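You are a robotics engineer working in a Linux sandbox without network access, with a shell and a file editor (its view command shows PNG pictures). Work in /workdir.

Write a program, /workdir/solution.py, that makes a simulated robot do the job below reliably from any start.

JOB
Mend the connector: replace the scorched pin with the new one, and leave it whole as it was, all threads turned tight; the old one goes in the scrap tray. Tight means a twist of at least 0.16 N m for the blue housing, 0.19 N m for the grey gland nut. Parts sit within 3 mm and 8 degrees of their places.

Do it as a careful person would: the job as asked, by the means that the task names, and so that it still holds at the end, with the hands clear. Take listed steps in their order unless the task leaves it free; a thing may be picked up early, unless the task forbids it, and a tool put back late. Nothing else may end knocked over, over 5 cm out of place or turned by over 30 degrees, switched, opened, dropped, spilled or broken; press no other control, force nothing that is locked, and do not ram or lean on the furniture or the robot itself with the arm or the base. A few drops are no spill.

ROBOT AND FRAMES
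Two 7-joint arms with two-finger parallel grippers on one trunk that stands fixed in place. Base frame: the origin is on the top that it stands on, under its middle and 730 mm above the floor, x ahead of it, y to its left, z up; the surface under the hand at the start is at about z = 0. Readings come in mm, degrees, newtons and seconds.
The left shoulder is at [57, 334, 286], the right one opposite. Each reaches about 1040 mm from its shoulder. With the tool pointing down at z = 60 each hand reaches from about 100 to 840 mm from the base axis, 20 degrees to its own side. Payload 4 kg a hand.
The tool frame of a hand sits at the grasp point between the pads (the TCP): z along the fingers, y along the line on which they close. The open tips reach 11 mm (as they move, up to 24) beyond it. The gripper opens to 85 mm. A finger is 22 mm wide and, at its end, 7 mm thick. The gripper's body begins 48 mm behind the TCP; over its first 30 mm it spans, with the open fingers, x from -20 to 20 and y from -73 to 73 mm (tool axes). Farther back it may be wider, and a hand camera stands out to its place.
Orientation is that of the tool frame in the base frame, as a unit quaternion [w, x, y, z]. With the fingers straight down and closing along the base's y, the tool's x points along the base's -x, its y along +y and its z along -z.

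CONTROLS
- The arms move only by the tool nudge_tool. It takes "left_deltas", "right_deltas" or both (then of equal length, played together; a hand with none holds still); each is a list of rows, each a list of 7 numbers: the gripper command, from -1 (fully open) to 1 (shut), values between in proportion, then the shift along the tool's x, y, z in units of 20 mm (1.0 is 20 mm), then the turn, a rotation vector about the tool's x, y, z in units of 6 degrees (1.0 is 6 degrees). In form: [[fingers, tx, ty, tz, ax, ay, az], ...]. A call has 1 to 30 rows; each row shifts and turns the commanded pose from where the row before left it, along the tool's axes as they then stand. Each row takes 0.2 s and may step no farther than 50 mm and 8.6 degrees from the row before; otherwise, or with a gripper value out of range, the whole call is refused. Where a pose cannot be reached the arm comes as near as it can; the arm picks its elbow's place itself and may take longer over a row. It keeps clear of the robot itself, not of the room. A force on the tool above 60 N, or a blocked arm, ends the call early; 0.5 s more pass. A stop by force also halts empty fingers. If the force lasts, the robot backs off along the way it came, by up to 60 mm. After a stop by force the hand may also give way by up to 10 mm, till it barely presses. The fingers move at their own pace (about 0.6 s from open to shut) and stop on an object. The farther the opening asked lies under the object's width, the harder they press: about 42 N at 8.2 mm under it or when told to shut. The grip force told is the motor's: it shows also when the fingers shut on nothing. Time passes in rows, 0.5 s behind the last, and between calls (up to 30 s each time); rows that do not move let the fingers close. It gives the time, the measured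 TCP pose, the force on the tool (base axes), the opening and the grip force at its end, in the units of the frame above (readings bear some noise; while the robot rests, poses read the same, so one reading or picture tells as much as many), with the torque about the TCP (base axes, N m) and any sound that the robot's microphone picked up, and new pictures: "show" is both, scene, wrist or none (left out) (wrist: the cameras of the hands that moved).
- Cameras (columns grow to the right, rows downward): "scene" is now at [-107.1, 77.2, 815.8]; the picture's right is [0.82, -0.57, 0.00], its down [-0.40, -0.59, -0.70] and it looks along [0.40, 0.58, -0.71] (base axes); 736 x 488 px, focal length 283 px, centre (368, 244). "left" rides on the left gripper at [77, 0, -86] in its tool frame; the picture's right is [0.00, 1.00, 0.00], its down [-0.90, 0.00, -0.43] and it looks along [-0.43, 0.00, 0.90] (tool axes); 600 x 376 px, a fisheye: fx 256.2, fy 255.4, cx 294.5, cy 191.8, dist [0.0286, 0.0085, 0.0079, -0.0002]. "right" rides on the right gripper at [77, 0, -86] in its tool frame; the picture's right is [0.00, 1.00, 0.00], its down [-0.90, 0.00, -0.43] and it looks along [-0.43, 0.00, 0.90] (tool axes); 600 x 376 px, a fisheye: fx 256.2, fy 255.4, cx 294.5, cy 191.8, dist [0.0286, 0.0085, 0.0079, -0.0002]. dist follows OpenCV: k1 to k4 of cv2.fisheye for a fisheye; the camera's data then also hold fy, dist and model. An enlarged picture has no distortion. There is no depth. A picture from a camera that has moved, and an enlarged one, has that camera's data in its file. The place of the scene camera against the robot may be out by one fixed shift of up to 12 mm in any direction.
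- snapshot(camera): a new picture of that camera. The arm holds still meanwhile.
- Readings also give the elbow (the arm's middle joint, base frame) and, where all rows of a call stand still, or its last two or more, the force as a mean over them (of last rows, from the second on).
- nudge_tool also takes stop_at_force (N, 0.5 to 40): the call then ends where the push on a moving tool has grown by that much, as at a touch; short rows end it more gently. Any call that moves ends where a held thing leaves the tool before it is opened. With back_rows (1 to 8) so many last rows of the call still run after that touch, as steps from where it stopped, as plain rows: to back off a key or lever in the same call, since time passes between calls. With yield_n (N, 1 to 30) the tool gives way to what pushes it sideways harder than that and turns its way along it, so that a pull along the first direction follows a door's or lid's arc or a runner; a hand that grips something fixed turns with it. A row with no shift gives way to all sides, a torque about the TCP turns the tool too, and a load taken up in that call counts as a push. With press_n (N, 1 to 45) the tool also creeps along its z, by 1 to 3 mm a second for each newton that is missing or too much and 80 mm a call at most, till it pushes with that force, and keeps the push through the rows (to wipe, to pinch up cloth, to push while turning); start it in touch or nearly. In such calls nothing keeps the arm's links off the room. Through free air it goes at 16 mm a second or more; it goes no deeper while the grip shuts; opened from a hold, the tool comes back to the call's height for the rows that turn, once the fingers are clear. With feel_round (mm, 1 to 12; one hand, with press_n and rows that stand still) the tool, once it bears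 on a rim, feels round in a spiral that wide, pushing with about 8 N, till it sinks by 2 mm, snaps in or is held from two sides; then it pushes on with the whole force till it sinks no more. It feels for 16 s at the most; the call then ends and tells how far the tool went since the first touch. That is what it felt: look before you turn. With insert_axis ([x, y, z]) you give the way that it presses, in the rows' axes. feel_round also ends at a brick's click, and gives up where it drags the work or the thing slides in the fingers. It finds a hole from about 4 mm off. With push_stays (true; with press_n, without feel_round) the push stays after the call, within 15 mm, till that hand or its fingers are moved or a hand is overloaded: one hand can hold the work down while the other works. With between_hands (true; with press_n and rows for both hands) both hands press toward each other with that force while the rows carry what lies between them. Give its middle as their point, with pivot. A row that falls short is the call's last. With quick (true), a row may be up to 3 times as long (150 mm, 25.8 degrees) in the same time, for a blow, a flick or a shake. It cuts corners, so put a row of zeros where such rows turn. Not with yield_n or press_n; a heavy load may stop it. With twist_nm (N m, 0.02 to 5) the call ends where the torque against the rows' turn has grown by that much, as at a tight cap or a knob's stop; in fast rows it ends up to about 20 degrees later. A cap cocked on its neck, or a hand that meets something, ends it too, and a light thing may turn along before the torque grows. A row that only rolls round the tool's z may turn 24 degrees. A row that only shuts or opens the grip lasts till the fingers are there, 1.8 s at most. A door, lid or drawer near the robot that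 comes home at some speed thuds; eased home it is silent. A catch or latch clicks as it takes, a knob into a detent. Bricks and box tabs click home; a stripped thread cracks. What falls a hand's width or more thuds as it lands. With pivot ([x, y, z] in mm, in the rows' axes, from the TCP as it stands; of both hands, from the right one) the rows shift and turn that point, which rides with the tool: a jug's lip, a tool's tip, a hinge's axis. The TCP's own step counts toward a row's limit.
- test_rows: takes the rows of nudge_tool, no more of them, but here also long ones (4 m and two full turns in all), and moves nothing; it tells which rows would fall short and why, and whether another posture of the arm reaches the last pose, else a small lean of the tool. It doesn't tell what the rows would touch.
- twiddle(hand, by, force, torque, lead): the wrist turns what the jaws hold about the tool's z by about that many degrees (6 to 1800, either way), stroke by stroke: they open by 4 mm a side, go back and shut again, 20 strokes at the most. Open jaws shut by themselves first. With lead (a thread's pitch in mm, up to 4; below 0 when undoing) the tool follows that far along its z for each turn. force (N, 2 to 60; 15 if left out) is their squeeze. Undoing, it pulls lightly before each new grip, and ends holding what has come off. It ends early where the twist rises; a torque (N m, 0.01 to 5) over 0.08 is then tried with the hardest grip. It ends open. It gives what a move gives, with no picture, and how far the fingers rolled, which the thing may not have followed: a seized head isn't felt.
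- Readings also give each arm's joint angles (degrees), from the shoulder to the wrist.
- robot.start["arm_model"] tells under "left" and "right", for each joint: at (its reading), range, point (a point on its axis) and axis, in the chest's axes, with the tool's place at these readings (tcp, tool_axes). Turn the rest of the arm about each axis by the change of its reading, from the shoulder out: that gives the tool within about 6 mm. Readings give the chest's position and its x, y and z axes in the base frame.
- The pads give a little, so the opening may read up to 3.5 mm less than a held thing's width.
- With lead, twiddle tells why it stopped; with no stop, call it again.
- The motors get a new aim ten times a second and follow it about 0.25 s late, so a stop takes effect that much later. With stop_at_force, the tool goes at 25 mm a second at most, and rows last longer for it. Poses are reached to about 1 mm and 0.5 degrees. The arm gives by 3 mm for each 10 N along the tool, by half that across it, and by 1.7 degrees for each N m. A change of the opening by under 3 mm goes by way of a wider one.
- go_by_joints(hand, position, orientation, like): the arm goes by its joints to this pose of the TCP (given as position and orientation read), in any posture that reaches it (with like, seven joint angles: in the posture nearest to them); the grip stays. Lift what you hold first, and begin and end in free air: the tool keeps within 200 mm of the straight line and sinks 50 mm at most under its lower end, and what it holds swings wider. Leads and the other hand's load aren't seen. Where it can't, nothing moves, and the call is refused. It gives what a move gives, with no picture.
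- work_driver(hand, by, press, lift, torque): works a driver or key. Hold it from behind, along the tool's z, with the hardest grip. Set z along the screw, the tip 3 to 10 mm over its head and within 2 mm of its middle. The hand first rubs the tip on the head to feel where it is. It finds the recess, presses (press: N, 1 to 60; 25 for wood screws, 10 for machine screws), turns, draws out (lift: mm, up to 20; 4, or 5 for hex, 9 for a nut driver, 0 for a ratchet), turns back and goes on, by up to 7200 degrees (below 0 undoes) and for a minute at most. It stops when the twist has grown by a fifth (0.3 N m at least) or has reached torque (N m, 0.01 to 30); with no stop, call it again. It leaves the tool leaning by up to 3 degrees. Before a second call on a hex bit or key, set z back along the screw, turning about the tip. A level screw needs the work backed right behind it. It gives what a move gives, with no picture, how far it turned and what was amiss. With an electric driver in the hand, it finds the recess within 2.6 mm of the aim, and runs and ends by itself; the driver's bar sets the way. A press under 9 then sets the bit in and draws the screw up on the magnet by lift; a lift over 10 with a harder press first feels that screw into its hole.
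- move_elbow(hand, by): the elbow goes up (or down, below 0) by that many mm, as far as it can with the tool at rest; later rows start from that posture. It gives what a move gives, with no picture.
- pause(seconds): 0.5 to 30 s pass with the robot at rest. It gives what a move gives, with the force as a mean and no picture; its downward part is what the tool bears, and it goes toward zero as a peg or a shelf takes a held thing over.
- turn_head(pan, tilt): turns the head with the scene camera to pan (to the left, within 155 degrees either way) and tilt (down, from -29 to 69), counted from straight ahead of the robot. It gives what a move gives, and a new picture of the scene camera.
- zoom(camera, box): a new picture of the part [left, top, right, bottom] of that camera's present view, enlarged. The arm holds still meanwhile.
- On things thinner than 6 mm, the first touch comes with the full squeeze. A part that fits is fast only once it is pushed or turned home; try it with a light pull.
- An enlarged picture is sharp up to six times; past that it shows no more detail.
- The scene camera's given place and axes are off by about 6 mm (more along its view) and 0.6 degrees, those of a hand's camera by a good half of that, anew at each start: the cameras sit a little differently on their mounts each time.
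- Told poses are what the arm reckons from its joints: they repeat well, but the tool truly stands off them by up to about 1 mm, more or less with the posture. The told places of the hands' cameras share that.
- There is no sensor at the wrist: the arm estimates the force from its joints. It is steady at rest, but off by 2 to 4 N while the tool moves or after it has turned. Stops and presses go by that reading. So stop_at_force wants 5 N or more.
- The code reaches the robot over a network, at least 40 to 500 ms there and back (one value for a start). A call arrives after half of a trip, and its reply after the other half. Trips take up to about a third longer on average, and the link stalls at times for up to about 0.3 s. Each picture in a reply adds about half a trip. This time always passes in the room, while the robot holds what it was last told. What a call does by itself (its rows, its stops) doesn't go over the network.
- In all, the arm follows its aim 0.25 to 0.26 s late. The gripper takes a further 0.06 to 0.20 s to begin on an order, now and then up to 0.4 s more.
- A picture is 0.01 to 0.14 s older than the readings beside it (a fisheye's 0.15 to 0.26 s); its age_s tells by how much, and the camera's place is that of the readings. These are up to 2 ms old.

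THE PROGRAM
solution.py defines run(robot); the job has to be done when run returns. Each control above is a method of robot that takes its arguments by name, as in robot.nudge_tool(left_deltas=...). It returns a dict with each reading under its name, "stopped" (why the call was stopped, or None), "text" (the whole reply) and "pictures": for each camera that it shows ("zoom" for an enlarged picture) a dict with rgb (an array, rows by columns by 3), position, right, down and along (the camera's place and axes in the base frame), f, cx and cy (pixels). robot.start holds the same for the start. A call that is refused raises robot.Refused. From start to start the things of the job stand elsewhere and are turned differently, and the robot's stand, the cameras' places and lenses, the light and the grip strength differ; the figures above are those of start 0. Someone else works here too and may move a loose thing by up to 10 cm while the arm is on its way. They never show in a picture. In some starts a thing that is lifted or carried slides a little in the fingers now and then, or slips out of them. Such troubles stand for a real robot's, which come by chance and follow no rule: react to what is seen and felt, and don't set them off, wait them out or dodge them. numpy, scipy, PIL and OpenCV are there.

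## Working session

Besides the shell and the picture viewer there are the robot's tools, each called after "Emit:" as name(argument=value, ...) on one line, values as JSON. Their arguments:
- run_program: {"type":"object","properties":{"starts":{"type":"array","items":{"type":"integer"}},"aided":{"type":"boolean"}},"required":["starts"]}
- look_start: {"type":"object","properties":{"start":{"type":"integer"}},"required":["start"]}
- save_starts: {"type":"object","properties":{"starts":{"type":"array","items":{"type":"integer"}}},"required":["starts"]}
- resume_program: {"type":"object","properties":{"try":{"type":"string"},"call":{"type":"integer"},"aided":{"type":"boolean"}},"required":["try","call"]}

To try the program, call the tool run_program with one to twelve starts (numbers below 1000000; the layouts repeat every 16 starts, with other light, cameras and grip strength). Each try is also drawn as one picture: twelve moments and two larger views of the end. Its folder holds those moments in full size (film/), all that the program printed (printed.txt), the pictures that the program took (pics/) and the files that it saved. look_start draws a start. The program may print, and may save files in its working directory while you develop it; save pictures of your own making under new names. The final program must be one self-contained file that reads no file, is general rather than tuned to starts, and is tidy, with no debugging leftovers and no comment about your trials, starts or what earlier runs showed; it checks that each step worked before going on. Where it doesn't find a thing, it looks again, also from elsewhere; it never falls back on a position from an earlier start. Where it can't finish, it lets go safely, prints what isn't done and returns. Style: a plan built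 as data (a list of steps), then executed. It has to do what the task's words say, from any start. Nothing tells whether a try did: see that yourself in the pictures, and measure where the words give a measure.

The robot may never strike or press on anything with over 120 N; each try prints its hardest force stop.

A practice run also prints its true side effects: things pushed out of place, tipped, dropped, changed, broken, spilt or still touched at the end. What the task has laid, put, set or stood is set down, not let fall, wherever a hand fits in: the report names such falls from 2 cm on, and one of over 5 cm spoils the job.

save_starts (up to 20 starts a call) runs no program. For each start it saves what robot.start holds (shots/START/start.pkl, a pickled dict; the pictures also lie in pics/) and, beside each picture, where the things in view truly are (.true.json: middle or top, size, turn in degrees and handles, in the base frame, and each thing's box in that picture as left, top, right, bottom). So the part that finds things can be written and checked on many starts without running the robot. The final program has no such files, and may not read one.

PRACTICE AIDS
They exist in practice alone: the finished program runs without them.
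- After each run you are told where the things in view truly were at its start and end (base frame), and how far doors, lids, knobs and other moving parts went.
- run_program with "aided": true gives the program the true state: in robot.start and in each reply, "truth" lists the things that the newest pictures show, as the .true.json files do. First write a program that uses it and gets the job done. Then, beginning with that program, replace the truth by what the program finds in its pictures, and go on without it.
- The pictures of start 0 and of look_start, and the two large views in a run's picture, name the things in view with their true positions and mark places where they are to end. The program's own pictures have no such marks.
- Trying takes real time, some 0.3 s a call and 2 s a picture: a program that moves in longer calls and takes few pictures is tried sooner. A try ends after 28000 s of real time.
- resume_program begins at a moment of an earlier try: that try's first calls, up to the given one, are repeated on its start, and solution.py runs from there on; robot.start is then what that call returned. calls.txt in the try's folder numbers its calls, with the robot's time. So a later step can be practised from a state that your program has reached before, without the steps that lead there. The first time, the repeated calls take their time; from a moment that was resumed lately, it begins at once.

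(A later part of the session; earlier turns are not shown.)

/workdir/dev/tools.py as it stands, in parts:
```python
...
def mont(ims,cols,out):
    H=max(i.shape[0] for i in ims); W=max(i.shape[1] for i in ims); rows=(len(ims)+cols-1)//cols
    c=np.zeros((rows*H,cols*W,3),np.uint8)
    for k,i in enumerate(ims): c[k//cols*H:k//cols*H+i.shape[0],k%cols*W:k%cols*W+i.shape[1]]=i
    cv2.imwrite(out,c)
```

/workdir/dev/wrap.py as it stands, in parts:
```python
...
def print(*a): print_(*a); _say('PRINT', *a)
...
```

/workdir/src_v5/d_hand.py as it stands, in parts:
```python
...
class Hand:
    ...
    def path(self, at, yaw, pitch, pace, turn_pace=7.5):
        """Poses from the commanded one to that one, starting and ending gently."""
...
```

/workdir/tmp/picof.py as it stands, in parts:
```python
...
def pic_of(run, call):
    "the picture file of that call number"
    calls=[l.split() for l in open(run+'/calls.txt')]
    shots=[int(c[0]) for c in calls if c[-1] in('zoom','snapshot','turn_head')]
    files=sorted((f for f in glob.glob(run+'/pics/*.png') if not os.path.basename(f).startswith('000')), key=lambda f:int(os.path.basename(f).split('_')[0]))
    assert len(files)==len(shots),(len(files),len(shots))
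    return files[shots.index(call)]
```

View /workdir/runs/041_start43/film.png

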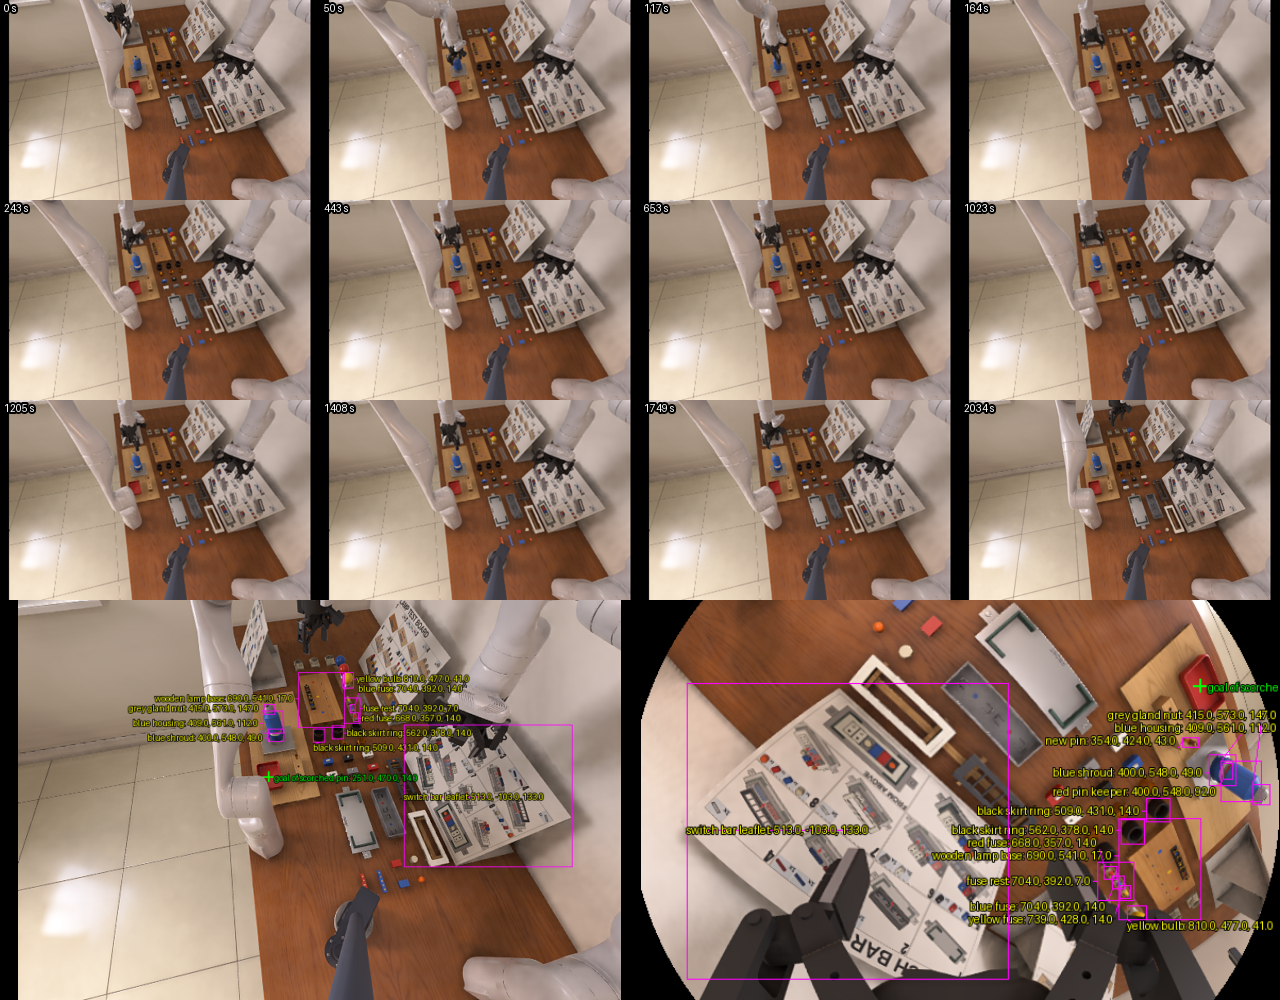

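```bash
cd /workdir && sed -n 28,190p runs/041_start43/log.txt | cut -c1-260
```

```text
STEP unscrew the housing and set it aside
#23 move<fly_over<hover<grasp<take t=43 p=[399.2, 548.5, 180.8] yaw=86 pit=-0.0 f=[-1.0, 0.0, -1.0] w=85.3 j=[-76, 38, -67, 88] 
#24 fingers<hover<grasp<take<park t=44 p=[399.1, 548.5, 180.8] yaw=86 pit=-0.0 f=[-0.0, 0.0, -2.0] w=72.5 j=[-75, 38, -67, 88] 
#25 look<remeasure<hover<grasp<take<park zoom 
      fit HOUSING x12 q=0.91 at=[399.4, 547.1, 67.6] yaw=35.4 lean=0.7 hand=[2.5, 0.2, 113.4]
#26 move<grasp<take<park t=47 p=[399.5, 547.6, 180.5] yaw=86 pit=-0.0 f=[-0.0, 1.0, -1.0] w=72.5 j=[-75, 38, -67, 88] 
#27 feel<lower<grasp<take<park t=50 p=[399.0, 547.1, 118.4] yaw=86 pit=-0.0 f=[1.0, -0.0, 1.0] w=72.5 j=[-72, 43, -62, 82] 
#28 settle<grasp<take<park t=51 p=[400.0, 547.8, 119.2] yaw=86 pit=-0.0 f=[0.0, 0.0, 1.0] w=72.5 j=[-72, 43, -62, 83] 
#29 settle<grasp<take<park t=52 p=[399.0, 548.3, 118.9] yaw=86 pit=-0.0 f=[1.0, 0.0, 1.0] w=72.5 j=[-72, 43, -62, 83] 
#30 settle<grasp<take<park t=53 p=[399.5, 547.5, 118.6] yaw=86 pit=-0.0 f=[2.0, 0.0, 1.0] w=72.5 j=[-72, 43, -62, 83] 
#31 fingers<close_on<grasp<take<park t=55 p=[399.5, 547.5, 118.8] yaw=86 pit=-0.0 f=[2.0, 0.0, 0.0] w=53.9 j=[-72, 43, -62, 83] 
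#32 twist<unscrew<take<park t=62 p=[399.7, 548.3, 120.1] yaw=-57 pit=0.1 f=[-0.0, 3.0, -1.0] w=53.1 j=[-36, 27, -4, -93] 
#33 twist<unscrew<take<park t=64 p=[399.4, 547.9, 120.5] yaw=-14 pit=0.0 f=[-0.0, 3.0, -6.0] w=53.1 j=[-26, 26, 8, -127] 
#34 fingers<wind<unscrew<take<park t=65 p=[399.4, 548.0, 120.5] yaw=-14 pit=0.0 f=[0.0, -0.0, 0.0] w=72.5 j=[-26, 26, 8, -127] 
#35 move<wind<unscrew<take<park t=72 p=[399.5, 547.4, 123.3] yaw=-232 pit=-0.1 f=[1.0, 0.0, 1.0] w=72.5 j=[-66, 36, -49, 50] 
#36 move<wind<unscrew<take<park t=74 p=[399.8, 547.3, 120.8] yaw=85 pit=0.2 f=[1.0, -0.0, -1.0] w=72.5 j=[-71, 42, -60, 84] 
#37 fingers<unscrew<take<park t=76 p=[399.7, 547.3, 120.9] yaw=85 pit=0.0 f=[1.0, 0.0, -0.0] w=54.8 j=[-71, 42, -60, 84] 
#38 twist<unscrew<take<park t=84 p=[399.6, 548.1, 122.8] yaw=-57 pit=0.1 f=[0.0, 1.0, -4.0] w=54.8 j=[-35, 26, -2, -92] 
#39 twist<unscrew<take<park t=86 p=[399.5, 548.0, 123.1] yaw=-15 pit=0.0 f=[1.0, -0.0, -4.0] w=54.8 j=[-25, 26, 9, -126] 
#40 feel<unscrew<take<park t=87 p=[399.5, 548.0, 123.1] yaw=-15 pit=0.1 f=[-1.0, -0.0, -2.0] w=54.8 j=[-25, 26, 9, -126] stopped in row 5 (left hand): the force on the tool changed by as much as was asked
#41 move<unscrew<take<park t=89 p=[399.5, 548.0, 123.1] yaw=-15 pit=0.1 f=[-1.0, -0.0, 3.0] w=54.8 j=[-25, 26, 9, -126] 
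#42 fingers<wind<unscrew<take<park t=90 p=[399.6, 547.9, 122.0] yaw=-15 pit=0.1 f=[-0.0, 0.0, 0.0] w=72.5 j=[-25, 26, 9, -126] 
#43 move<wind<unscrew<take<park t=97 p=[399.9, 547.4, 121.9] yaw=-232 pit=0.0 f=[0.0, -1.0, -1.0] w=72.5 j=[-65, 36, -48, 51] 
#44 move<wind<unscrew<take<park t=99 p=[399.6, 547.4, 122.1] yaw=85 pit=-0.0 f=[0.0, -1.0, -0.0] w=72.5 j=[-71, 41, -59, 85] 
#45 fingers<unscrew<take<park t=101 p=[399.8, 547.4, 122.2] yaw=85 pit=-0.0 f=[0.0, -0.0, -1.0] w=54.8 j=[-71, 41, -59, 85] 
#46 twist<unscrew<take<park t=104 p=[400.0, 547.5, 122.7] yaw=-210 pit=0.2 f=[-0.0, 0.0, -1.0] w=54.8 j=[-62, 33, -42, 33] 
#47 feel<unscrew<take<park t=105 p=[400.0, 547.5, 122.7] yaw=-210 pit=0.2 f=[0.0, -0.0, 0.0] w=54.8 j=[-62, 33, -42, 33] stopped in row 5 (left hand): the force on the tool changed by as much as was asked
#48 move<unscrew<take<park t=106 p=[400.0, 547.5, 122.7] yaw=-210 pit=0.2 f=[0.0, -0.0, 0.0] w=54.8 j=[-62, 33, -42, 33] 
#49 fingers<wind<unscrew<take<park t=107 p=[400.0, 547.5, 123.7] yaw=-210 pit=0.2 f=[1.0, -0.0, 0.0] w=72.8 j=[-62, 33, -42, 33] 
#50 move<wind<unscrew<take<park t=110 p=[399.3, 547.7, 123.2] yaw=86 pit=-0.0 f=[0.0, 1.0, 2.0] w=72.8 j=[-71, 41, -59, 86] 
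#51 fingers<unscrew<take<park t=112 p=[399.6, 547.8, 123.5] yaw=86 pit=-0.1 f=[-0.0, 1.0, 1.0] w=54.8 j=[-71, 41, -59, 86] 
#52 twist<unscrew<take<park t=115 p=[399.6, 547.7, 124.1] yaw=-210 pit=-0.0 f=[0.0, -1.0, -0.0] w=54.8 j=[-61, 33, -42, 33] 
#53 feel<unscrew<take<park t=117 p=[399.6, 547.7, 124.1] yaw=-210 pit=-0.0 f=[-0.0, 0.0, 0.0] w=54.8 j=[-61, 33, -42, 34] stopped in row 5 (left hand): the force on the tool changed by as much as was asked
#54 move<unscrew<take<park t=118 p=[399.6, 547.7, 124.1] yaw=-210 pit=-0.0 f=[-0.0, 0.0, 0.0] w=54.8 j=[-61, 33, -42, 34] 
#55 fingers<wind<unscrew<take<park t=119 p=[399.6, 547.7, 124.1] yaw=-210 pit=-0.0 f=[-0.0, 0.0, 0.0] w=71.9 j=[-61, 33, -42, 34] 
#56 move<wind<unscrew<take<park t=122 p=[399.2, 547.4, 124.4] yaw=85 pit=-0.0 f=[-1.0, -0.0, 2.0] w=71.9 j=[-71, 40, -58, 86] 
#57 fingers<unscrew<take<park t=124 p=[399.9, 547.6, 124.7] yaw=85 pit=0.2 f=[-2.0, -1.0, 4.0] w=54.8 j=[-71, 40, -58, 86] 
#58 twist<unscrew<take<park t=127 p=[400.0, 547.6, 125.2] yaw=-210 pit=0.2 f=[-0.0, 1.0, -0.0] w=54.8 j=[-61, 33, -41, 34] 
#59 feel<unscrew<take<park t=129 p=[400.0, 547.6, 125.2] yaw=-210 pit=0.2 f=[0.0, -0.0, -0.0] w=54.8 j=[-61, 33, -41, 34] stopped in row 6 (left hand): the force on the tool changed by as much as was asked
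#60 move<unscrew<take<park t=130 p=[400.0, 547.6, 125.2] yaw=-210 pit=0.1 f=[-0.0, -0.0, 3.0] w=54.8 j=[-61, 33, -41, 34] 
#61 fingers<wind<unscrew<take<park t=131 p=[400.0, 547.6, 123.9] yaw=-210 pit=0.1 f=[0.0, -0.0, 0.0] w=72.5 j=[-61, 33, -41, 34] 
#62 move<wind<unscrew<take<park t=134 p=[399.4, 547.8, 124.6] yaw=85 pit=0.1 f=[1.0, -1.0, 1.0] w=72.5 j=[-71, 40, -58, 87] 
#63 fingers<unscrew<take<park t=136 p=[399.8, 547.8, 124.9] yaw=85 pit=0.2 f=[0.0, -0.0, 3.0] w=53.9 j=[-71, 40, -58, 87] 
#64 twist<unscrew<take<park t=139 p=[399.5, 547.6, 125.0] yaw=-210 pit=0.1 f=[1.0, -1.0, 0.0] w=53.9 j=[-61, 33, -41, 34] 
#65 feel<unscrew<take<park t=142 p=[399.4, 547.7, 133.3] yaw=-210 pit=0.1 f=[0.0, 1.0, -2.0] w=53.9 j=[-62, 32, -42, 35] 
#66 feel<take<park t=145 p=[399.5, 547.3, 196.1] yaw=-210 pit=0.1 f=[-1.0, 0.0, 2.0] w=53.9 j=[-65, 26, -45, 40] 
#67 look<check_hold<take<park zoom 
      fit HOUSING x1 q=0.95 at=[399.9, 547.7, 144.9] yaw=-0.1 lean=0.0 hand=[1.2, 0.8, 51.4]
#68 move<fly_over<put<park t=147 p=[399.8, 547.5, 218.2] yaw=-210 pit=0.1 f=[-1.0, 0.0, 2.0] w=0.0 j=[-66, 25, -46, 42] stopped in row 5 (left hand): the held thing left the tool
PRINT unscrew the housing and set it aside: stopped in row 5 (left hand): the held thing left the tool; the commanded pose is now the measured one
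#69 check_grip<recover t=150 p=[399.7, 547.4, 218.2] yaw=-210 pit=0.1 f=[-1.0, 0.0, 3.0] w=0.0 j=[-66, 25, -46, 42] 
PRINT   the housing slipped out of the fingers
#70 feel<recover t=150 p=[399.5, 547.2, 223.1] yaw=-210 pit=0.1 f=[0.0, 1.0, 0.0] w=0.0 j=[-66, 24, -46, 42] 
#71 move<fly_over<overview<search<park t=153 p=[400.2, 546.5, 222.9] yaw=-145 pit=0.2 f=[0.0, -2.0, -1.0] w=0.0 j=[-55, 20, -30, -14] 
#72 fingers<overview<search<park t=155 p=[400.2, 546.5, 222.9] yaw=-145 pit=0.2 f=[0.0, -2.0, -1.0] w=84.7 j=[-55, 20, -30, -14] 
#73 look<sight<search<park zoom 
   SUSPECTS HOUSING 8 [402.0, 553.0, 110.0] L0 w0 | [402.0, 550.0, 122.0] L0 w0 0s
#74 look<sight<search<park zoom 
      fit HOUSING x2 q=0.24 at=[402.5, 553.1, 64.3] yaw=0.0 lean=0.9 hand=[5.8, -3.1, 158.8]
#75 look<sight<search<park zoom 
      fit HOUSING x2 q=0.34 at=[402.1, 549.9, 78.6] yaw=-0.0 lean=0.3 hand=[3.7, -0.7, 144.5]
   SUSPECTS HOUSING 1 [400.0, 566.0, 54.0] L0 w0 | [500.0, 471.0, 54.0] L0 w0 | [436.0, 417.0, 54.0] L0 w0 0s
#76 look<sight<search<park zoom 
      fit HOUSING x2 q=0.35 at=[400.0, 562.9, 9.2] yaw=0.1 lean=2.7 hand=[9.3, -12.6, 213.9]
#77 look<sight<search<park zoom 
      fit HOUSING x2 q=0.38 at=[500.3, 470.2, 8.9] yaw=-0.0 lean=0.4 hand=[37.4, 121.0, 214.5]
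#78 look<sight<search<park zoom 
      fit HOUSING x2 q=0.35 at=[436.5, 417.2, 10.5] yaw=0.0 lean=0.7 hand=[-45.1, 127.3, 212.7]
   SUSPECTS HOUSING 16 [412.0, 565.0, 135.0] L20 w45 | [397.0, 562.0, 135.0] L20 w180 | [416.0, 565.0, 135.0] L20 w135 | [399.0, 556.0, 135.0] L20 w-135 | [401.0, 558.0, 166.0] L20 w-135 0s
#79 look<sight<search<park zoom 
      fit HOUSING x2 q=0.41 at=[402.0, 552.8, 90.0] yaw=0.5 lean=20.3 hand=[5.3, -3.1, 133.1]
#80 look<sight<search<park zoom 
      fit HOUSING x2 q=0.44 at=[410.3, 563.1, 94.7] yaw=-0.0 lean=19.0 hand=[18.1, -6.7, 128.4]
#81 look<sight<search<park zoom 
      fit HOUSING x2 q=0.23 at=[427.7, 552.0, 91.9] yaw=2.5 lean=22.3 hand=[25.9, 12.4, 131.3]
#82 look<sight<search<park zoom 
      fit HOUSING x2 q=0.42 at=[409.9, 566.0, 98.4] yaw=-2.1 lean=19.9 hand=[19.4, -9.3, 124.7]
#83 look<sight<search<park zoom 
      fit HOUSING x2 q=0.44 at=[413.7, 569.5, 128.9] yaw=-2.7 lean=20.6 hand=[24.7, -9.9, 94.3]
   SUSPECTS HOUSING 36 [410.0, 565.0, 129.0] L45 w30 | [408.0, 560.0, 86.0] L45 w10 | [383.0, 549.0, 86.0] L45 w-150 | [386.0, 547.0, 86.0] L45 w-130 | [388.0, 547.0, 86.0] L45 w50 0s
#84 look<sight<search<park zoom 
      fit HOUSING x2 q=0.39 at=[381.8, 547.9, 96.6] yaw=-9.5 lean=45.7 hand=[-14.0, -10.8, 126.4]
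#85 look<sight<search<park zoom 
      fit HOUSING x2 q=0.31 at=[378.1, 558.2, 53.5] yaw=-5.4 lean=43.5 hand=[-11.2, -21.4, 169.5]
#86 look<sight<search<park zoom 
      fit HOUSING x2 q=0.43 at=[410.3, 566.7, 57.5] yaw=-8.4 lean=44.9 hand=[20.0, -9.7, 165.6]
#87 look<sight<search<park zoom 
      fit HOUSING x2 q=0.42 at=[407.5, 571.1, 57.8] yaw=-11.3 lean=47.3 hand=[20.3, -14.9, 165.3]
#88 look<sight<search<park zoom 
      fit HOUSING x2 q=0.29 at=[368.1, 522.7, 53.4] yaw=-9.3 lean=45.6 hand=[-39.9, 1.8, 169.6]
   SUSPECTS HOUSING 36 [415.0, 574.0, 156.0] L90 w-130 | [426.0, 554.0, 156.0] L90 w40 | [406.0, 554.0, 156.0] L90 w30 | [415.0, 570.0, 156.0] L90 w40 | [412.0, 570.0, 156.0] L90 w-40 2s
#89 look<sight<search<park zoom 
      fit HOUSING x2 q=0.30 at=[442.7, 606.5, 156.4] yaw=47.8 lean=91.2 hand=[69.8, -23.3, 66.9]
#90 look<sight<search<park zoom 
      fit HOUSING x2 q=0.44 at=[393.8, 525.5, 156.7] yaw=-138.6 lean=90.7 hand=[-17.0, 14.5, 66.3]
#91 look<sight<search<park zoom 
      fit HOUSING x2 q=0.37 at=[367.1, 532.1, 157.3] yaw=-151.3 lean=92.8 hand=[-34.9, -6.3, 65.6]
#92 look<sight<search<park zoom 
      fit HOUSING x2 q=0.44 at=[379.1, 540.3, 155.4] yaw=-137.7 lean=91.1 hand=[-20.4, -6.0, 67.6]
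#93 look<sight<search<park zoom 
      fit HOUSING x2 q=0.31 at=[379.0, 598.4, 157.7] yaw=139.4 lean=92.3 hand=[13.1, -53.5, 65.3]
   SUSPECTS HOUSING 36 [400.0, 526.0, 38.0] L90 w-40 | [411.0, 562.0, 38.0] L90 w40 | [394.0, 526.0, 38.0] L90 w-50 | [394.0, 566.0, 38.0] L90 w120 | [394.0, 544.0, 38.0] L90 w-110 10s
#94 look<sight<search<park zoom 
      fit HOUSING x2 q=0.28 at=[364.8, 555.8, 34.9] yaw=-41.4 lean=88.5 hand=[-23.5, -27.1, 188.1]
#95 look<sight<search<park zoom 
      fit HOUSING x2 q=0.51 at=[378.8, 532.2, 36.6] yaw=-137.6 lean=92.7 hand=[-25.7, 0.2, 186.4]
#96 look<sight<search<park zoom 
      fit HOUSING x2 q=0.34 at=[365.4, 558.9, 37.9] yaw=-49.8 lean=88.9 hand=[-21.2, -29.3, 185.1]
#97 look<sight<search<park zoom 
      fit HOUSING x2 q=0.22 at=[415.8, 528.3, 37.1] yaw=125.2 lean=90.0 hand=[2.3, 24.7, 186.1]
#98 look<sight<search<park zoom 
      fit HOUSING x2 q=0.23 at=[409.7, 584.6, 38.1] yaw=70.8 lean=91.9 hand=[29.8, -24.7, 185.0]
   SUSPECTS HOUSING 36 [411.0, 540.0, 27.0] L90 w-50 | [396.0, 524.0, 27.0] L90 w-40 | [392.0, 564.0, 27.0] L90 w120 | [414.0, 559.0, 27.0] L90 w40 | [409.0, 564.0, 27.0] L90 w50 11s
#99 look<sight<search<park zoom 
      fit HOUSING x2 q=0.31 at=[382.2, 573.0, 25.5] yaw=-48.8 lean=89.7 hand=[0.6, -31.1, 197.5]
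#100 look<sight<search<park zoom 
      fit HOUSING x2 q=0.24 at=[362.2, 553.1, 26.9] yaw=-39.5 lean=89.8 hand=[-27.2, -26.5, 196.1]
#101 look<sight<search<park zoom 
      fit HOUSING x2 q=0.28 at=[413.1, 525.5, 24.2] yaw=144.2 lean=90.0 hand=[-1.6, 25.4, 198.9]
#102 look<sight<search<park zoom 
      fit HOUSING x2 q=0.53 at=[380.6, 529.7, 28.7] yaw=-136.6 lean=91.7 hand=[-25.6, 3.3, 194.3]
#103 look<sight<search<park zoom 
      fit HOUSING x2 q=0.56 at=[377.2, 533.5, 29.5] yaw=-135.9 lean=92.6 hand=[-26.3, -1.8, 193.5]
#104 move<fly_over<overview<search<park t=195 p=[400.2, 546.1, 222.7] yaw=-25 pit=-0.2 f=[0.0, -2.0, 1.0] w=84.7 j=[-35, 17, -3, -123] 
#105 look<sight<search<park zoom 
   SUSPECTS HOUSING 8 [393.0, 553.0, 122.0] L0 w0 | [396.0, 553.0, 110.0] L0 w0 | [393.0, 553.0, 134.0] L0 w0 | [393.0, 544.0, 152.0] L0 w0 0s
#106 look<sight<search<park zoom 
      fit HOUSING x2 q=0.31 at=[393.5, 553.4, 76.6] yaw=-0.0 lean=0.5 hand=[9.4, 3.8, 146.4]
#107 look<sight<search<park zoom 
      fit HOUSING x2 q=0.30 at=[394.1, 553.5, 69.9] yaw=-0.0 lean=0.1 hand=[8.9, 4.1, 152.9]
#108 look<sight<search<park zoom 
      fit HOUSING x2 q=0.37 at=[393.8, 552.7, 89.8] yaw=-0.0 lean=0.9 hand=[8.8, 3.3, 133.0]
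#109 look<sight<search<park zoom 
      fit HOUSING x2 q=0.33 at=[393.2, 544.6, 110.6] yaw=-0.0 lean=0.8 hand=[5.9, -4.3, 112.3]
   SUSPECTS HOUSING 1 [449.0, 573.0, 54.0] L0 w0 | [405.0, 553.0, 54.0] L0 w0 | [460.0, 466.0, 54.0] L0 w0 | [498.0, 433.0, 54.0] L0 w0 0s
#110 look<sight<search<park zoom 
      fit HOUSING x2 q=0.32 at=[450.0, 572.4, 10.0] yaw=-0.0 lean=1.0 hand=[-33.7, 44.6, 213.2]
#111 look<sight<search<park zoom 
      fit HOUSING x2 q=0.47 at=[405.2, 553.3, 9.3] yaw=-0.0 lean=0.9 hand=[-1.0, 8.4, 213.6]
#112 look<sight<search<park zoom 
      fit HOUSING x2 q=0.41 at=[458.8, 467.0, 11.0] yaw=-0.0 lean=1.4 hand=[-86.0, -47.4, 212.1]
#113 look<sight<search<park zoom 
      fit HOUSING x2 q=0.42 at=[497.9, 432.4, 10.7] yaw=-0.0 lean=0.3 hand=[-136.0, -62.4, 212.5]
   SUSPECTS HOUSING 16 [401.0, 562.0, 135.0] L20 w90 | [383.0, 558.0, 166.0] L20 w90 | [394.0, 545.0, 166.0] L20 w-90 | [401.0, 536.0, 135.0] L20 w-90 | [410.0, 562.0, 166.0] L20 w-0 0s
#114 look<sight<search<park zoom 
      fit HOUSING x2 q=0.32 at=[400.9, 547.1, 95.8] yaw=0.1 lean=19.8 hand=[-0.0, 1.2, 127.1]
#115 look<sight<search<park zoom 
      fit HOUSING x2 q=0.38 at=[382.2, 544.6, 127.6] yaw=0.3 lean=19.4 hand=[15.8, -8.8, 95.3]
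#116 look<sight<search<park zoom 
      fit HOUSING x2 q=0.40 at=[392.3, 560.2, 123.9] yaw=3.8 lean=20.7 hand=[13.2, 9.6, 99.0]
#117 look<sight<search<park zoom 
      fit HOUSING x2 q=0.29 at=[399.9, 552.1, 94.1] yaw=1.4 lean=21.5 hand=[3.0, 5.3, 128.8]
#118 look<sight<search<park zoom 
      fit HOUSING x2 q=0.30 at=[394.4, 561.6, 125.9] yaw=0.9 lean=21.3 hand=[11.9, 11.7, 97.0]
   SUSPECTS HOUSING 36 [414.0, 565.0, 86.0] L45 w30 | [392.0, 556.0, 86.0] L45 w170 | [405.0, 532.0, 86.0] L45 w-70 | [394.0, 551.0, 86.0] L45 w130 | [416.0, 556.0, 86.0] L45 w10 0s
#119 look<sight<search<park zoom 
      fit HOUSING x2 q=0.43 at=[387.9, 547.4, 56.2] yaw=-8.1 lean=45.6 hand=[12.0, -4.0, 166.7]
#120 look<sight<search<park zoom 
      fit HOUSING x2 q=0.33 at=[424.3, 549.4, 56.1] yaw=4.1 lean=45.7 hand=[-20.2, 13.0, 166.9]
#121 look<sight<search<park zoom 
      fit HOUSING x2 q=0.35 at=[396.5, 559.9, 53.8] yaw=4.4 lean=43.5 hand=[9.4, 10.9, 169.1]
#122 look<sight<search<park zoom 
      fit HOUSING x2 q=0.35 at=[414.5, 529.3, 53.9] yaw=9.7 lean=43.3 hand=[-19.7, -9.3, 169.1]
```

```bash
cd /workdir && cat > tmp/k43.py <<'E'
import sys; sys.path[:0]=['/workdir/dev','/workdir/tmp']
from tools import *; from picof import pic_of
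r='runs/041_start43'
L=[l for l in open(r+'/log.txt') if l.startswith('#')]
cs=[67]+[int(L[i+1].split()[0][1:]) for i,l in enumerate(L[:260]) if 'overview' in l and 'look' in L[i+1]]
print(cs)
ims=[cv2.resize(cv2.imread(pic_of(r,c)),(600,600)) for c in (73,105,80,114)]
mont(ims,2,'tmp/k43.png')
E
python3 tmp/k43.py; grep -n "LOCATE" runs/041_start43/log.txt | head -20; ls runs/041_start43 | head -30; cat runs/041_start43/printed.txt | tail -3
```

```text
[67, 73, 105, 141, 176, 206, 209, 241]
369:   LOCATE HOUSING q=0.24 mid=[612.1, 545.8, 9.6] lean=101 way=137
644:   LOCATE HOUSING q=0.36 mid=[628.2, 556.7, 21.0] lean=93 way=137
915:   LOCATE HOUSING q=0.32 mid=[629.3, 558.6, 23.0] lean=93 way=139
1190:   LOCATE HOUSING q=0.26 mid=[627.9, 556.8, 22.3] lean=94 way=138
1409:   LOCATE HOUSING q=0.30 mid=[371.7, 359.5, 33.6] lean=92 way=135
1481:   LOCATE HOUSING q=0.29 mid=[628.2, 557.2, 19.8] lean=93 way=138
1708:   LOCATE HOUSING q=0.24 mid=[372.1, 359.9, 32.2] lean=93 way=134
1778:   LOCATE HOUSING q=0.32 mid=[627.9, 557.2, 19.4] lean=93 way=139
1999:   LOCATE HOUSING q=0.30 mid=[370.3, 363.6, 63.6] lean=93 way=134
2069:   LOCATE HOUSING q=0.28 mid=[617.6, 547.4, 18.8] lean=97 way=135
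2288:   LOCATE HOUSING q=0.31 mid=[370.8, 358.2, 34.8] lean=93 way=135
2362:   LOCATE HOUSING q=0.24 mid=[589.7, 518.1, 21.7] lean=100 way=135
2507:   LOCATE HOUSING q=0.38 mid=[394.0, 567.1, 23.9] lean=90 way=136
2585:   LOCATE HOUSING q=0.28 mid=[371.4, 358.8, 33.7] lean=94 way=135
2655:   LOCATE HOUSING q=0.28 mid=[601.7, 507.9, 64.3] lean=91 way=148
calls.txt
film
film.png
log.txt
pics
printed.txt
solution.py
sus1017.pkl
sus1022.pkl
sus1027.pkl
sus1032.pkl
sus1051.pkl
sus1056.pkl
sus1061.pkl
sus1066.pkl
sus1086.pkl
sus1091.pkl
sus1096.pkl
sus1101.pkl
sus1121.pkl
sus1126.pkl
sus1131.pkl
sus1136.pkl
sus1156.pkl
sus1161.pkl
sus1166.pkl
sus1171.pkl
sus118.pkl
sus1189.pkl
sus1194.pkl
unscrew the housing and set it aside: the housing is not to be seen
unscrew the housing and set it aside: the housing is not to be seen
Not done: unscrew the housing and set it aside; set aside the liner with the cord clamp; tell which pin is scorched; set aside the pin keeper; lay the scorched pin in the scrap tray; put in the new pin; put back the pin keeper; put back the liner with the cord clamp; put back the housing; screw the housing tight; screw the gland nut tight
```

View /workdir/tmp/k43.png

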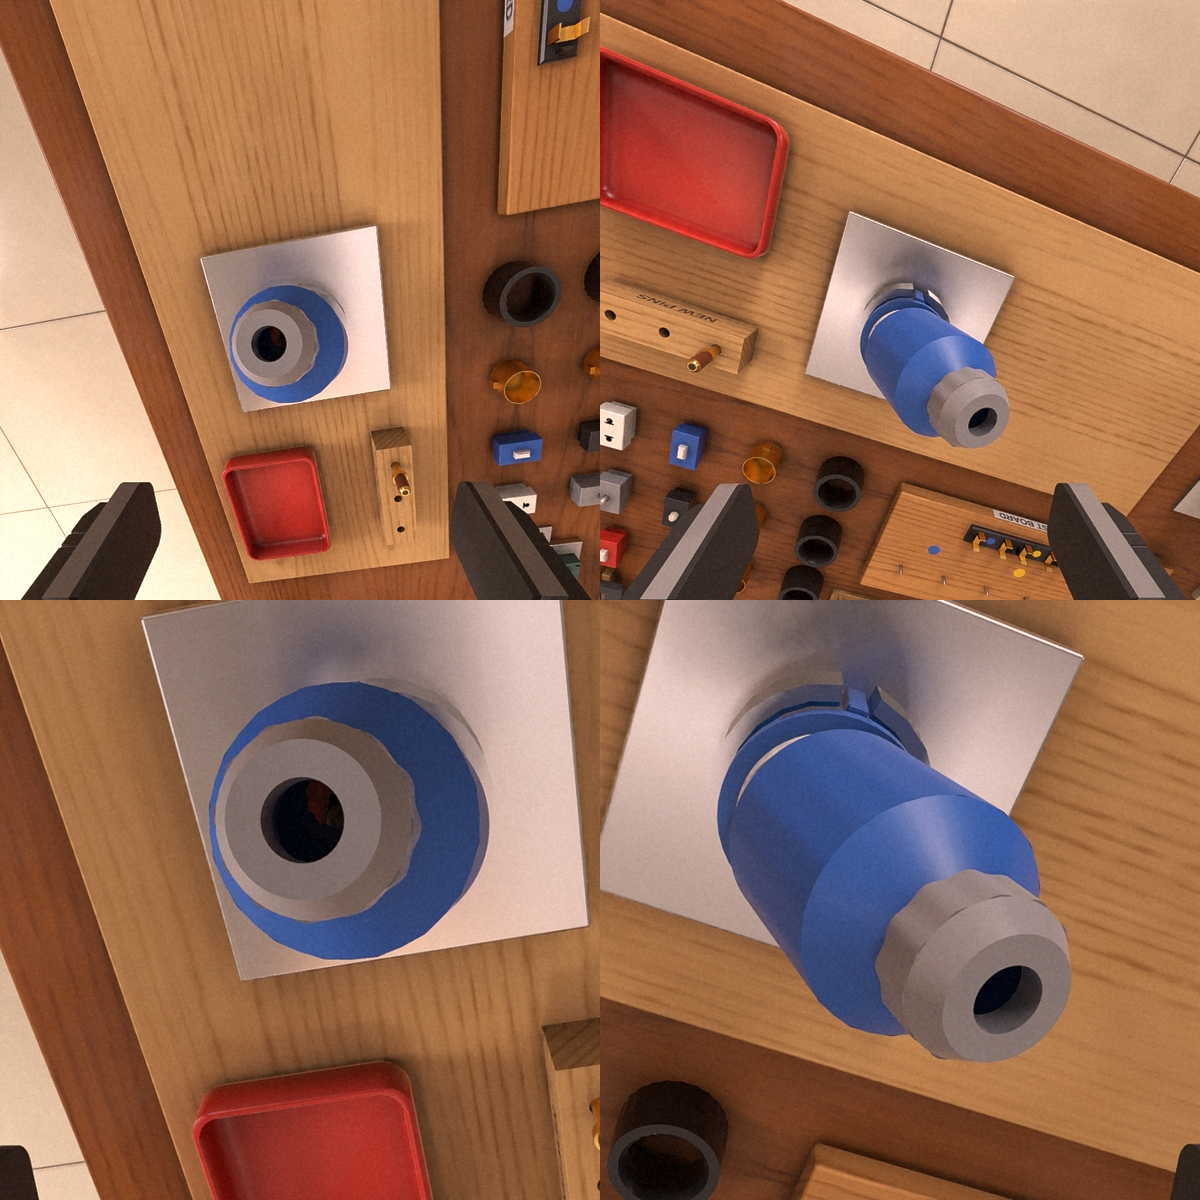

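```bash
cd /workdir && cat dev/faults.py; cat dev/cock.py; for f in runs/*/log.txt; do d=$(dirname $f); if ! grep -q "_FAULT\|_HOOK = _" $d/solution.py 2>/dev/null; then grep -H -B3 "left the tool" $f | grep "^.*#" | cut -c1-170; fi; done | head -80
```

```text
# ======== development fault injection (not part of the final program)
import random as _random
_rng = _random.Random(); _done = set()
_SLIP = dict(p=.55, low=15, high=60, kick=1.5, only=None)
def _slip(robot, name, k, caller):
    if name != 'nudge_tool' or not caller.startswith('feel<take') or not _JOB.load: return
    part = _JOB.load; key = (part.name, bool(part.seated))
    if key in _done or (_SLIP['only'] and key not in _SLIP['only']) or abs(_JOB.hand.pitch) > 3: return
    _done.add(key)
    if _rng.random() > _SLIP['p']: return
    h = _rng.uniform(_SLIP['low'], _SLIP['high']); n = int(np.ceil(h / 5))
    free = (part.depth - 6 * (part.name == 'housing') if part.seated else 28 * (part.name == 'new pin')) + 4
    d = heading(_rng.uniform(0, 360)) * _rng.uniform(0, _SLIP['kick']) * (h > free) / 20
    tilt = _rng.uniform(-1, 1) * _SLIP.get('tilt', 0) * (h > free + 6)
    _say('FAULT slip', key, round(h), _r(d * 20), round(tilt)); print_('FAULT slip', key, round(h))
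    robot.nudge_tool(left_deltas=[[1, 0, 0, -h / n / 20, 0, 0, 0]] * n, stop_at_force=12); _N[0] += 1
    loose = 1 - 2 * (part.width + 3.2) / 85
    more = int(np.ceil(max(part.shape.height - part.grip + 28 - h, 10) / 5))
    robot.nudge_tool(left_deltas=[[1, d[0] / 5, d[1] / 5, 0, 0, tilt / 30, 0]] * 5 + [[loose, 0, 0, -.2, 0, 0, 0]] * 3 + [[loose, 0, 0, -.25, 0, 0, 0]] * more + [[loose, 0, 0, 0, 0, -tilt / 30, 0]] * 5); _N[0] += 1
    r = robot.nudge_tool(left_deltas=[[1, 0, 0, 0, 0, 0, 0]])
    r['stopped'] = 'the held thing left the tool'
    return r
_HOOK = _slip

# ======== development fault injection: the housing is let go off-centre on its thread
_let_go, _cocked = Job.let_go, []
def _let_go_off(self):
    if self.load is self.housing and apart(self.hand.aim.at, self.base.at) < 12 and not _cocked:
        _cocked.append(1); hand = self.hand
        d = heading(_rng.uniform(0, 360)) * _rng.uniform(2, 4); up = _rng.choice([3, 3, 10])
        _say('FAULT cock', _r(d), up); print_('FAULT cock', _r(d), up)
        hand.move(hand.aim.at + UP * 10); hand.move(hand.aim.at + d)
        if up < 10: hand.feel(-UP * 12, 2.5)
    return _let_go(self)
Job.let_go = _let_go_off
_SLIP.update(p=1, low=12, high=45, kick=3, tilt=3, only=[('housing', True)])
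ATTEMPTS = 5
runs/034_start31/log.txt-#105 move<grasp<take<scrap t=215 p=[401.9, 560.4, 135.8] yaw=-104 pit=-0.3 f=[-1.0, 0.0, 1.0] w=22.4 j=[-32, 26, 2, -40] 
runs/034_start31/log.txt-#106 feel<lower<grasp<take<scrap t=217 p=[401.7, 560.0, 103.5] yaw=-104 pit=-0.3 f=[1.0, 1.0, 1.0] w=22.4 j=[-33, 29, 0, -40] 
runs/034_start31/log.txt-#107 fingers<close_on<grasp<take<scrap t=218 p=[402.2, 560.0, 103.9] yaw=-104 pit=-0.3 f=[2.0, 0.0, 1.0] w=9.0 j=[-33, 29, 0, -40] 
runs/034_start31/log.txt:#108 feel<take<scrap t=220 p=[401.6, 560.5, 138.5] yaw=-104 pit=-0.3 f=[0.0, -0.0, -0.0] w=0.0 j=[-33, 26, 1, -40] stopped in row 9 (left hand): 
runs/041_start43/log.txt-#66 feel<take<park t=145 p=[399.5, 547.3, 196.1] yaw=-210 pit=0.1 f=[-1.0, 0.0, 2.0] w=53.9 j=[-65, 26, -45, 40] 
runs/041_start43/log.txt-#67 look<check_hold<take<park zoom 
runs/041_start43/log.txt:#68 move<fly_over<put<park t=147 p=[399.8, 547.5, 218.2] yaw=-210 pit=0.1 f=[-1.0, 0.0, 2.0] w=0.0 j=[-66, 25, -46, 42] stopped in row 5 (left ha
```

```bash
cd /workdir && for f in runs/*/printed.txt; do d=$(dirname $f); if ! grep -q "FAULT" $d/solution.py 2>/dev/null; then if grep -q "slipped\|left the tool" $f $d/log.txt 2>/dev/null; then echo "$d: $(grep -h -m2 "slipped\|left the tool" $f $d/log.txt 2>/dev/null| cut -c1-200 | tr '\n' '|')"; fi; fi; done; echo; n=0; for d in runs/*; do grep -q FAULT $d/solution.py 2>/dev/null || n=$((n+1)); done; echo $n; cat dev/slides.py
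```

```text
runs/013_start6:      >> stopped in row 10 (left hand): the held thing left the tool; the commanded pose is now the measured one|
runs/016_start12:      >> stopped in row 2 (left hand): the held thing left the tool; the commanded pose is now the measured one|
runs/017_start3:      >> stopped in row 7 (left hand): the held thing left the tool; the commanded pose is now the measured one|
runs/034_start31: lay the scorched pin in the scrap tray: the scorched pin slipped out of the fingers|#108 feel<take<scrap t=220 p=[401.6, 560.5, 138.5] yaw=-104 pit=-0.3 f=[0.0, -0.0, -0.0] w=0.0 j=[-33, 26, 1, -40] stopped in row 9 (left hand): the held thing left the tool|PRINT lay the scorched pin in the scrap tray: the scorched pin slipped out of the fingers|
runs/041_start43: unscrew the housing and set it aside: stopped in row 5 (left hand): the held thing left the tool; the commanded pose is now the measured one|  the housing slipped out of the fingers|#68 move<fly_over<put<park t=147 p=[399.8, 547.5, 218.2] yaw=-210 pit=0.1 f=[-1.0, 0.0, 2.0] w=0.0 j=[-66, 25, -46, 42] stopped in row 5 (left hand): the held thing left the tool|PRINT unscrew the housing and set it aside: stopped in row 5 (left hand): the held thing left the tool; the commanded pose is now the measured one|

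91
import sys,glob,re
for d in sorted(glob.glob('/workdir/runs/0[2-9]*')):
    try: L=open(d+'/log.txt').read().split('\n')
    except: continue
    last={}; caller=''; step=''; fault=False
    for i,l in enumerate(L):
        if l.startswith('STEP'): step=l[5:]; last={}; fault=False
        if l.startswith('FAULT'): fault=True
        m=re.match(r'#\d+ (\S+)',l)
        if m: caller=m.group(1)
        if 'close_on' in caller: last={}
        m=re.search(r'fit (HOUSING|LINER|KEEPER|OLD_PIN|NEW_PIN) x\d+ q=([\d.]+).*lean=([\d.]+) hand=\[(.*)\]',l)
        if m and 'check_hold' in caller and not fault:
            h=[float(x) for x in m.group(4).split(',')]; n=m.group(1)
            nominal=dict(HOUSING=52,LINER=29,KEEPER=43,OLD_PIN=72,NEW_PIN=72)[n]
            p=last.get(n,[0,0,nominal])
            if abs(h[2]-p[2])>2.5 or abs(h[0]-p[0])>2.5: print(d[-11:],i+1,step[:28],caller[16:30],n,'q',m.group(2),p,'->',h,'lean',m.group(3))
            last[n]=h
```

```bash
cd /workdir && for d in 013_start6 016_start12 017_start3; do echo == $d; grep -B4 -A6 "left the tool" runs/$d/printed.txt | cut -c1-200; done; python3 dev/slides.py | tail -40
```

```text
== 013_start6
== 016_start12
== 017_start3
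020_start18 122 set aside the liner with the take<park LINER q 0.97 [0, 0, 29] -> [1.3, -0.5, 32.4] lean 0.0
020_start18 163 set aside the pin keeper take<park KEEPER q 0.97 [0, 0, 43] -> [1.4, -0.8, 48.3] lean 0.0
020_start18 199 lay the scorched pin in the  take<scrap OLD_PIN q 0.98 [0, 0, 72] -> [1.5, -0.4, 75.8] lean 0.0
020_start18 243 put in the new pin take<install NEW_PIN q 0.96 [0, 0, 72] -> [1.5, -0.1, 75.4] lean 0.0
020_start19 67 unscrew the housing and set  take<park HOUSING q 0.94 [0, 0, 52] -> [-0.7, -0.1, 55.1] lean 0.0
020_start19 105 set aside the liner with the take<park LINER q 0.95 [0, 0, 29] -> [-0.8, -0.0, 34.1] lean 0.0
020_start19 146 set aside the pin keeper take<park KEEPER q 0.97 [0, 0, 43] -> [-0.4, -0.5, 48.1] lean 0.0
020_start19 179 lay the scorched pin in the  take<scrap OLD_PIN q 0.97 [0, 0, 72] -> [-1.0, -0.9, 76.1] lean 0.7
/020_start9 68 unscrew the housing and set  take<park HOUSING q 0.95 [0, 0, 52] -> [0.1, -0.7, 55.4] lean 0.0
/020_start9 108 set aside the liner with the take<park LINER q 0.93 [0, 0, 29] -> [0.8, -0.6, 33.2] lean 0.0
025_start17 178 lay the scorched pin in the  take<scrap OLD_PIN q 0.78 [0, 0, 72] -> [3.0, -1.5, 72.1] lean 2.9
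025_start20 77 unscrew the housing and set  take<park HOUSING q 0.95 [0, 0, 52] -> [-2.2, -0.7, 56.0] lean 1.8
025_start20 353 put back the housing put<install HOUSING q 0.88 [-0.8, -0.6, 52.1] -> [-0.4, -0.6, 55.0] lean 1.4
025_start21 70 unscrew the housing and set  take<park HOUSING q 0.95 [0, 0, 52] -> [0.3, 0.3, 55.6] lean 0.0
025_start24 333 put back the housing put<install HOUSING q 0.97 [0.2, -0.7, 51.1] -> [0.1, -1.0, 58.7] lean 0.6
025_start26 68 unscrew the housing and set  take<park HOUSING q 0.96 [0, 0, 52] -> [-0.8, -0.4, 55.1] lean 0.9
025_start28 68 unscrew the housing and set  take<park HOUSING q 0.96 [0, 0, 52] -> [0.5, -0.2, 54.6] lean 0.0
025_start29 70 unscrew the housing and set  take<park HOUSING q 0.94 [0, 0, 52] -> [0.2, 0.7, 55.9] lean 0.7
032_start10 63 unscrew the housing and set  take<park HOUSING q 0.95 [0, 0, 52] -> [0.8, 0.1, 54.8] lean 0.6
032_start11 62 unscrew the housing and set  take<park HOUSING q 0.96 [0, 0, 52] -> [0.1, 0.3, 54.6] lean 0.0
033_start14 64 unscrew the housing and set  take<park HOUSING q 0.97 [0, 0, 52] -> [-0.2, -0.4, 55.6] lean 0.0
034_start30 53 unscrew the housing and set  take<park HOUSING q 0.98 [0, 0, 52] -> [0.5, -0.8, 54.8] lean 0.7
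034_start31 54 unscrew the housing and set  take<park HOUSING q 0.95 [0, 0, 52] -> [0.3, -0.6, 54.6] lean 0.6
034_start34 54 unscrew the housing and set  take<park HOUSING q 0.92 [0, 0, 52] -> [1.4, 0.7, 54.6] lean 0.0
034_start34 63 unscrew the housing and set  put<park HOUSING q 0.89 [1.3, 0.7, 53.9] -> [1.2, 0.7, 57.4] lean 0.0
034_start34 261 put back the housing put<install HOUSING q 0.93 [-0.4, 0.6, 52.5] -> [-0.1, 0.6, 58.8] lean 0.0
034_start36 55 unscrew the housing and set  take<park HOUSING q 0.92 [0, 0, 52] -> [1.0, 0.3, 55.1] lean 0.1
034_start37 54 unscrew the housing and set  take<park HOUSING q 0.94 [0, 0, 52] -> [0.2, 0.6, 54.8] lean 0.0
034_start37 266 put back the housing put<install HOUSING q 0.95 [0.5, 0.6, 51.1] -> [0.8, 0.4, 66.4] lean 0.0
034_start37 620 put back the housing take<install HOUSING q 0.96 [-6.9, 1.3, 65.3] -> [-8.5, 0.5, 69.7] lean 0.0
034_start37 894 let go put<give_up HOUSING q 0.96 [0, 0, 52] -> [-15.2, 0.5, 69.0] lean 0.0
034_start38 57 unscrew the housing and set  take<park HOUSING q 0.93 [0, 0, 52] -> [0.3, -0.1, 55.9] lean 0.0
036_start37 56 unscrew the housing and set  take<park HOUSING q 0.94 [0, 0, 52] -> [1.0, 0.7, 55.7] lean 0.0
/038_start6 55 unscrew the housing and set  take<park HOUSING q 0.96 [0, 0, 52] -> [-0.0, 0.7, 55.0] lean 0.4
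040_start42 58 unscrew the housing and set  take<park HOUSING q 0.93 [0, 0, 52] -> [-0.2, 0.2, 54.8] lean 0.0
040_start44 55 unscrew the housing and set  take<park HOUSING q 0.92 [0, 0, 52] -> [0.6, 0.6, 54.6] lean 0.0
040_start48 57 unscrew the housing and set  put<park HOUSING q 0.91 [-0.3, 0.2, 53.6] -> [0.2, 0.1, 56.8] lean 0.4
040_start53 327 put back the pin keeper put<install KEEPER q 0.83 [-0.5, 0.6, 43.1] -> [-0.6, 0.5, 47.0] lean 0.0
040_start53 436 put back the pin keeper put<install KEEPER q 0.86 [0.7, 0.2, 42.0] -> [0.7, 0.5, 45.9] lean 0.0
041_start45 55 unscrew the housing and set  take<park HOUSING q 0.92 [0, 0, 52] -> [0.2, 0.3, 55.2] lean 0.0
```

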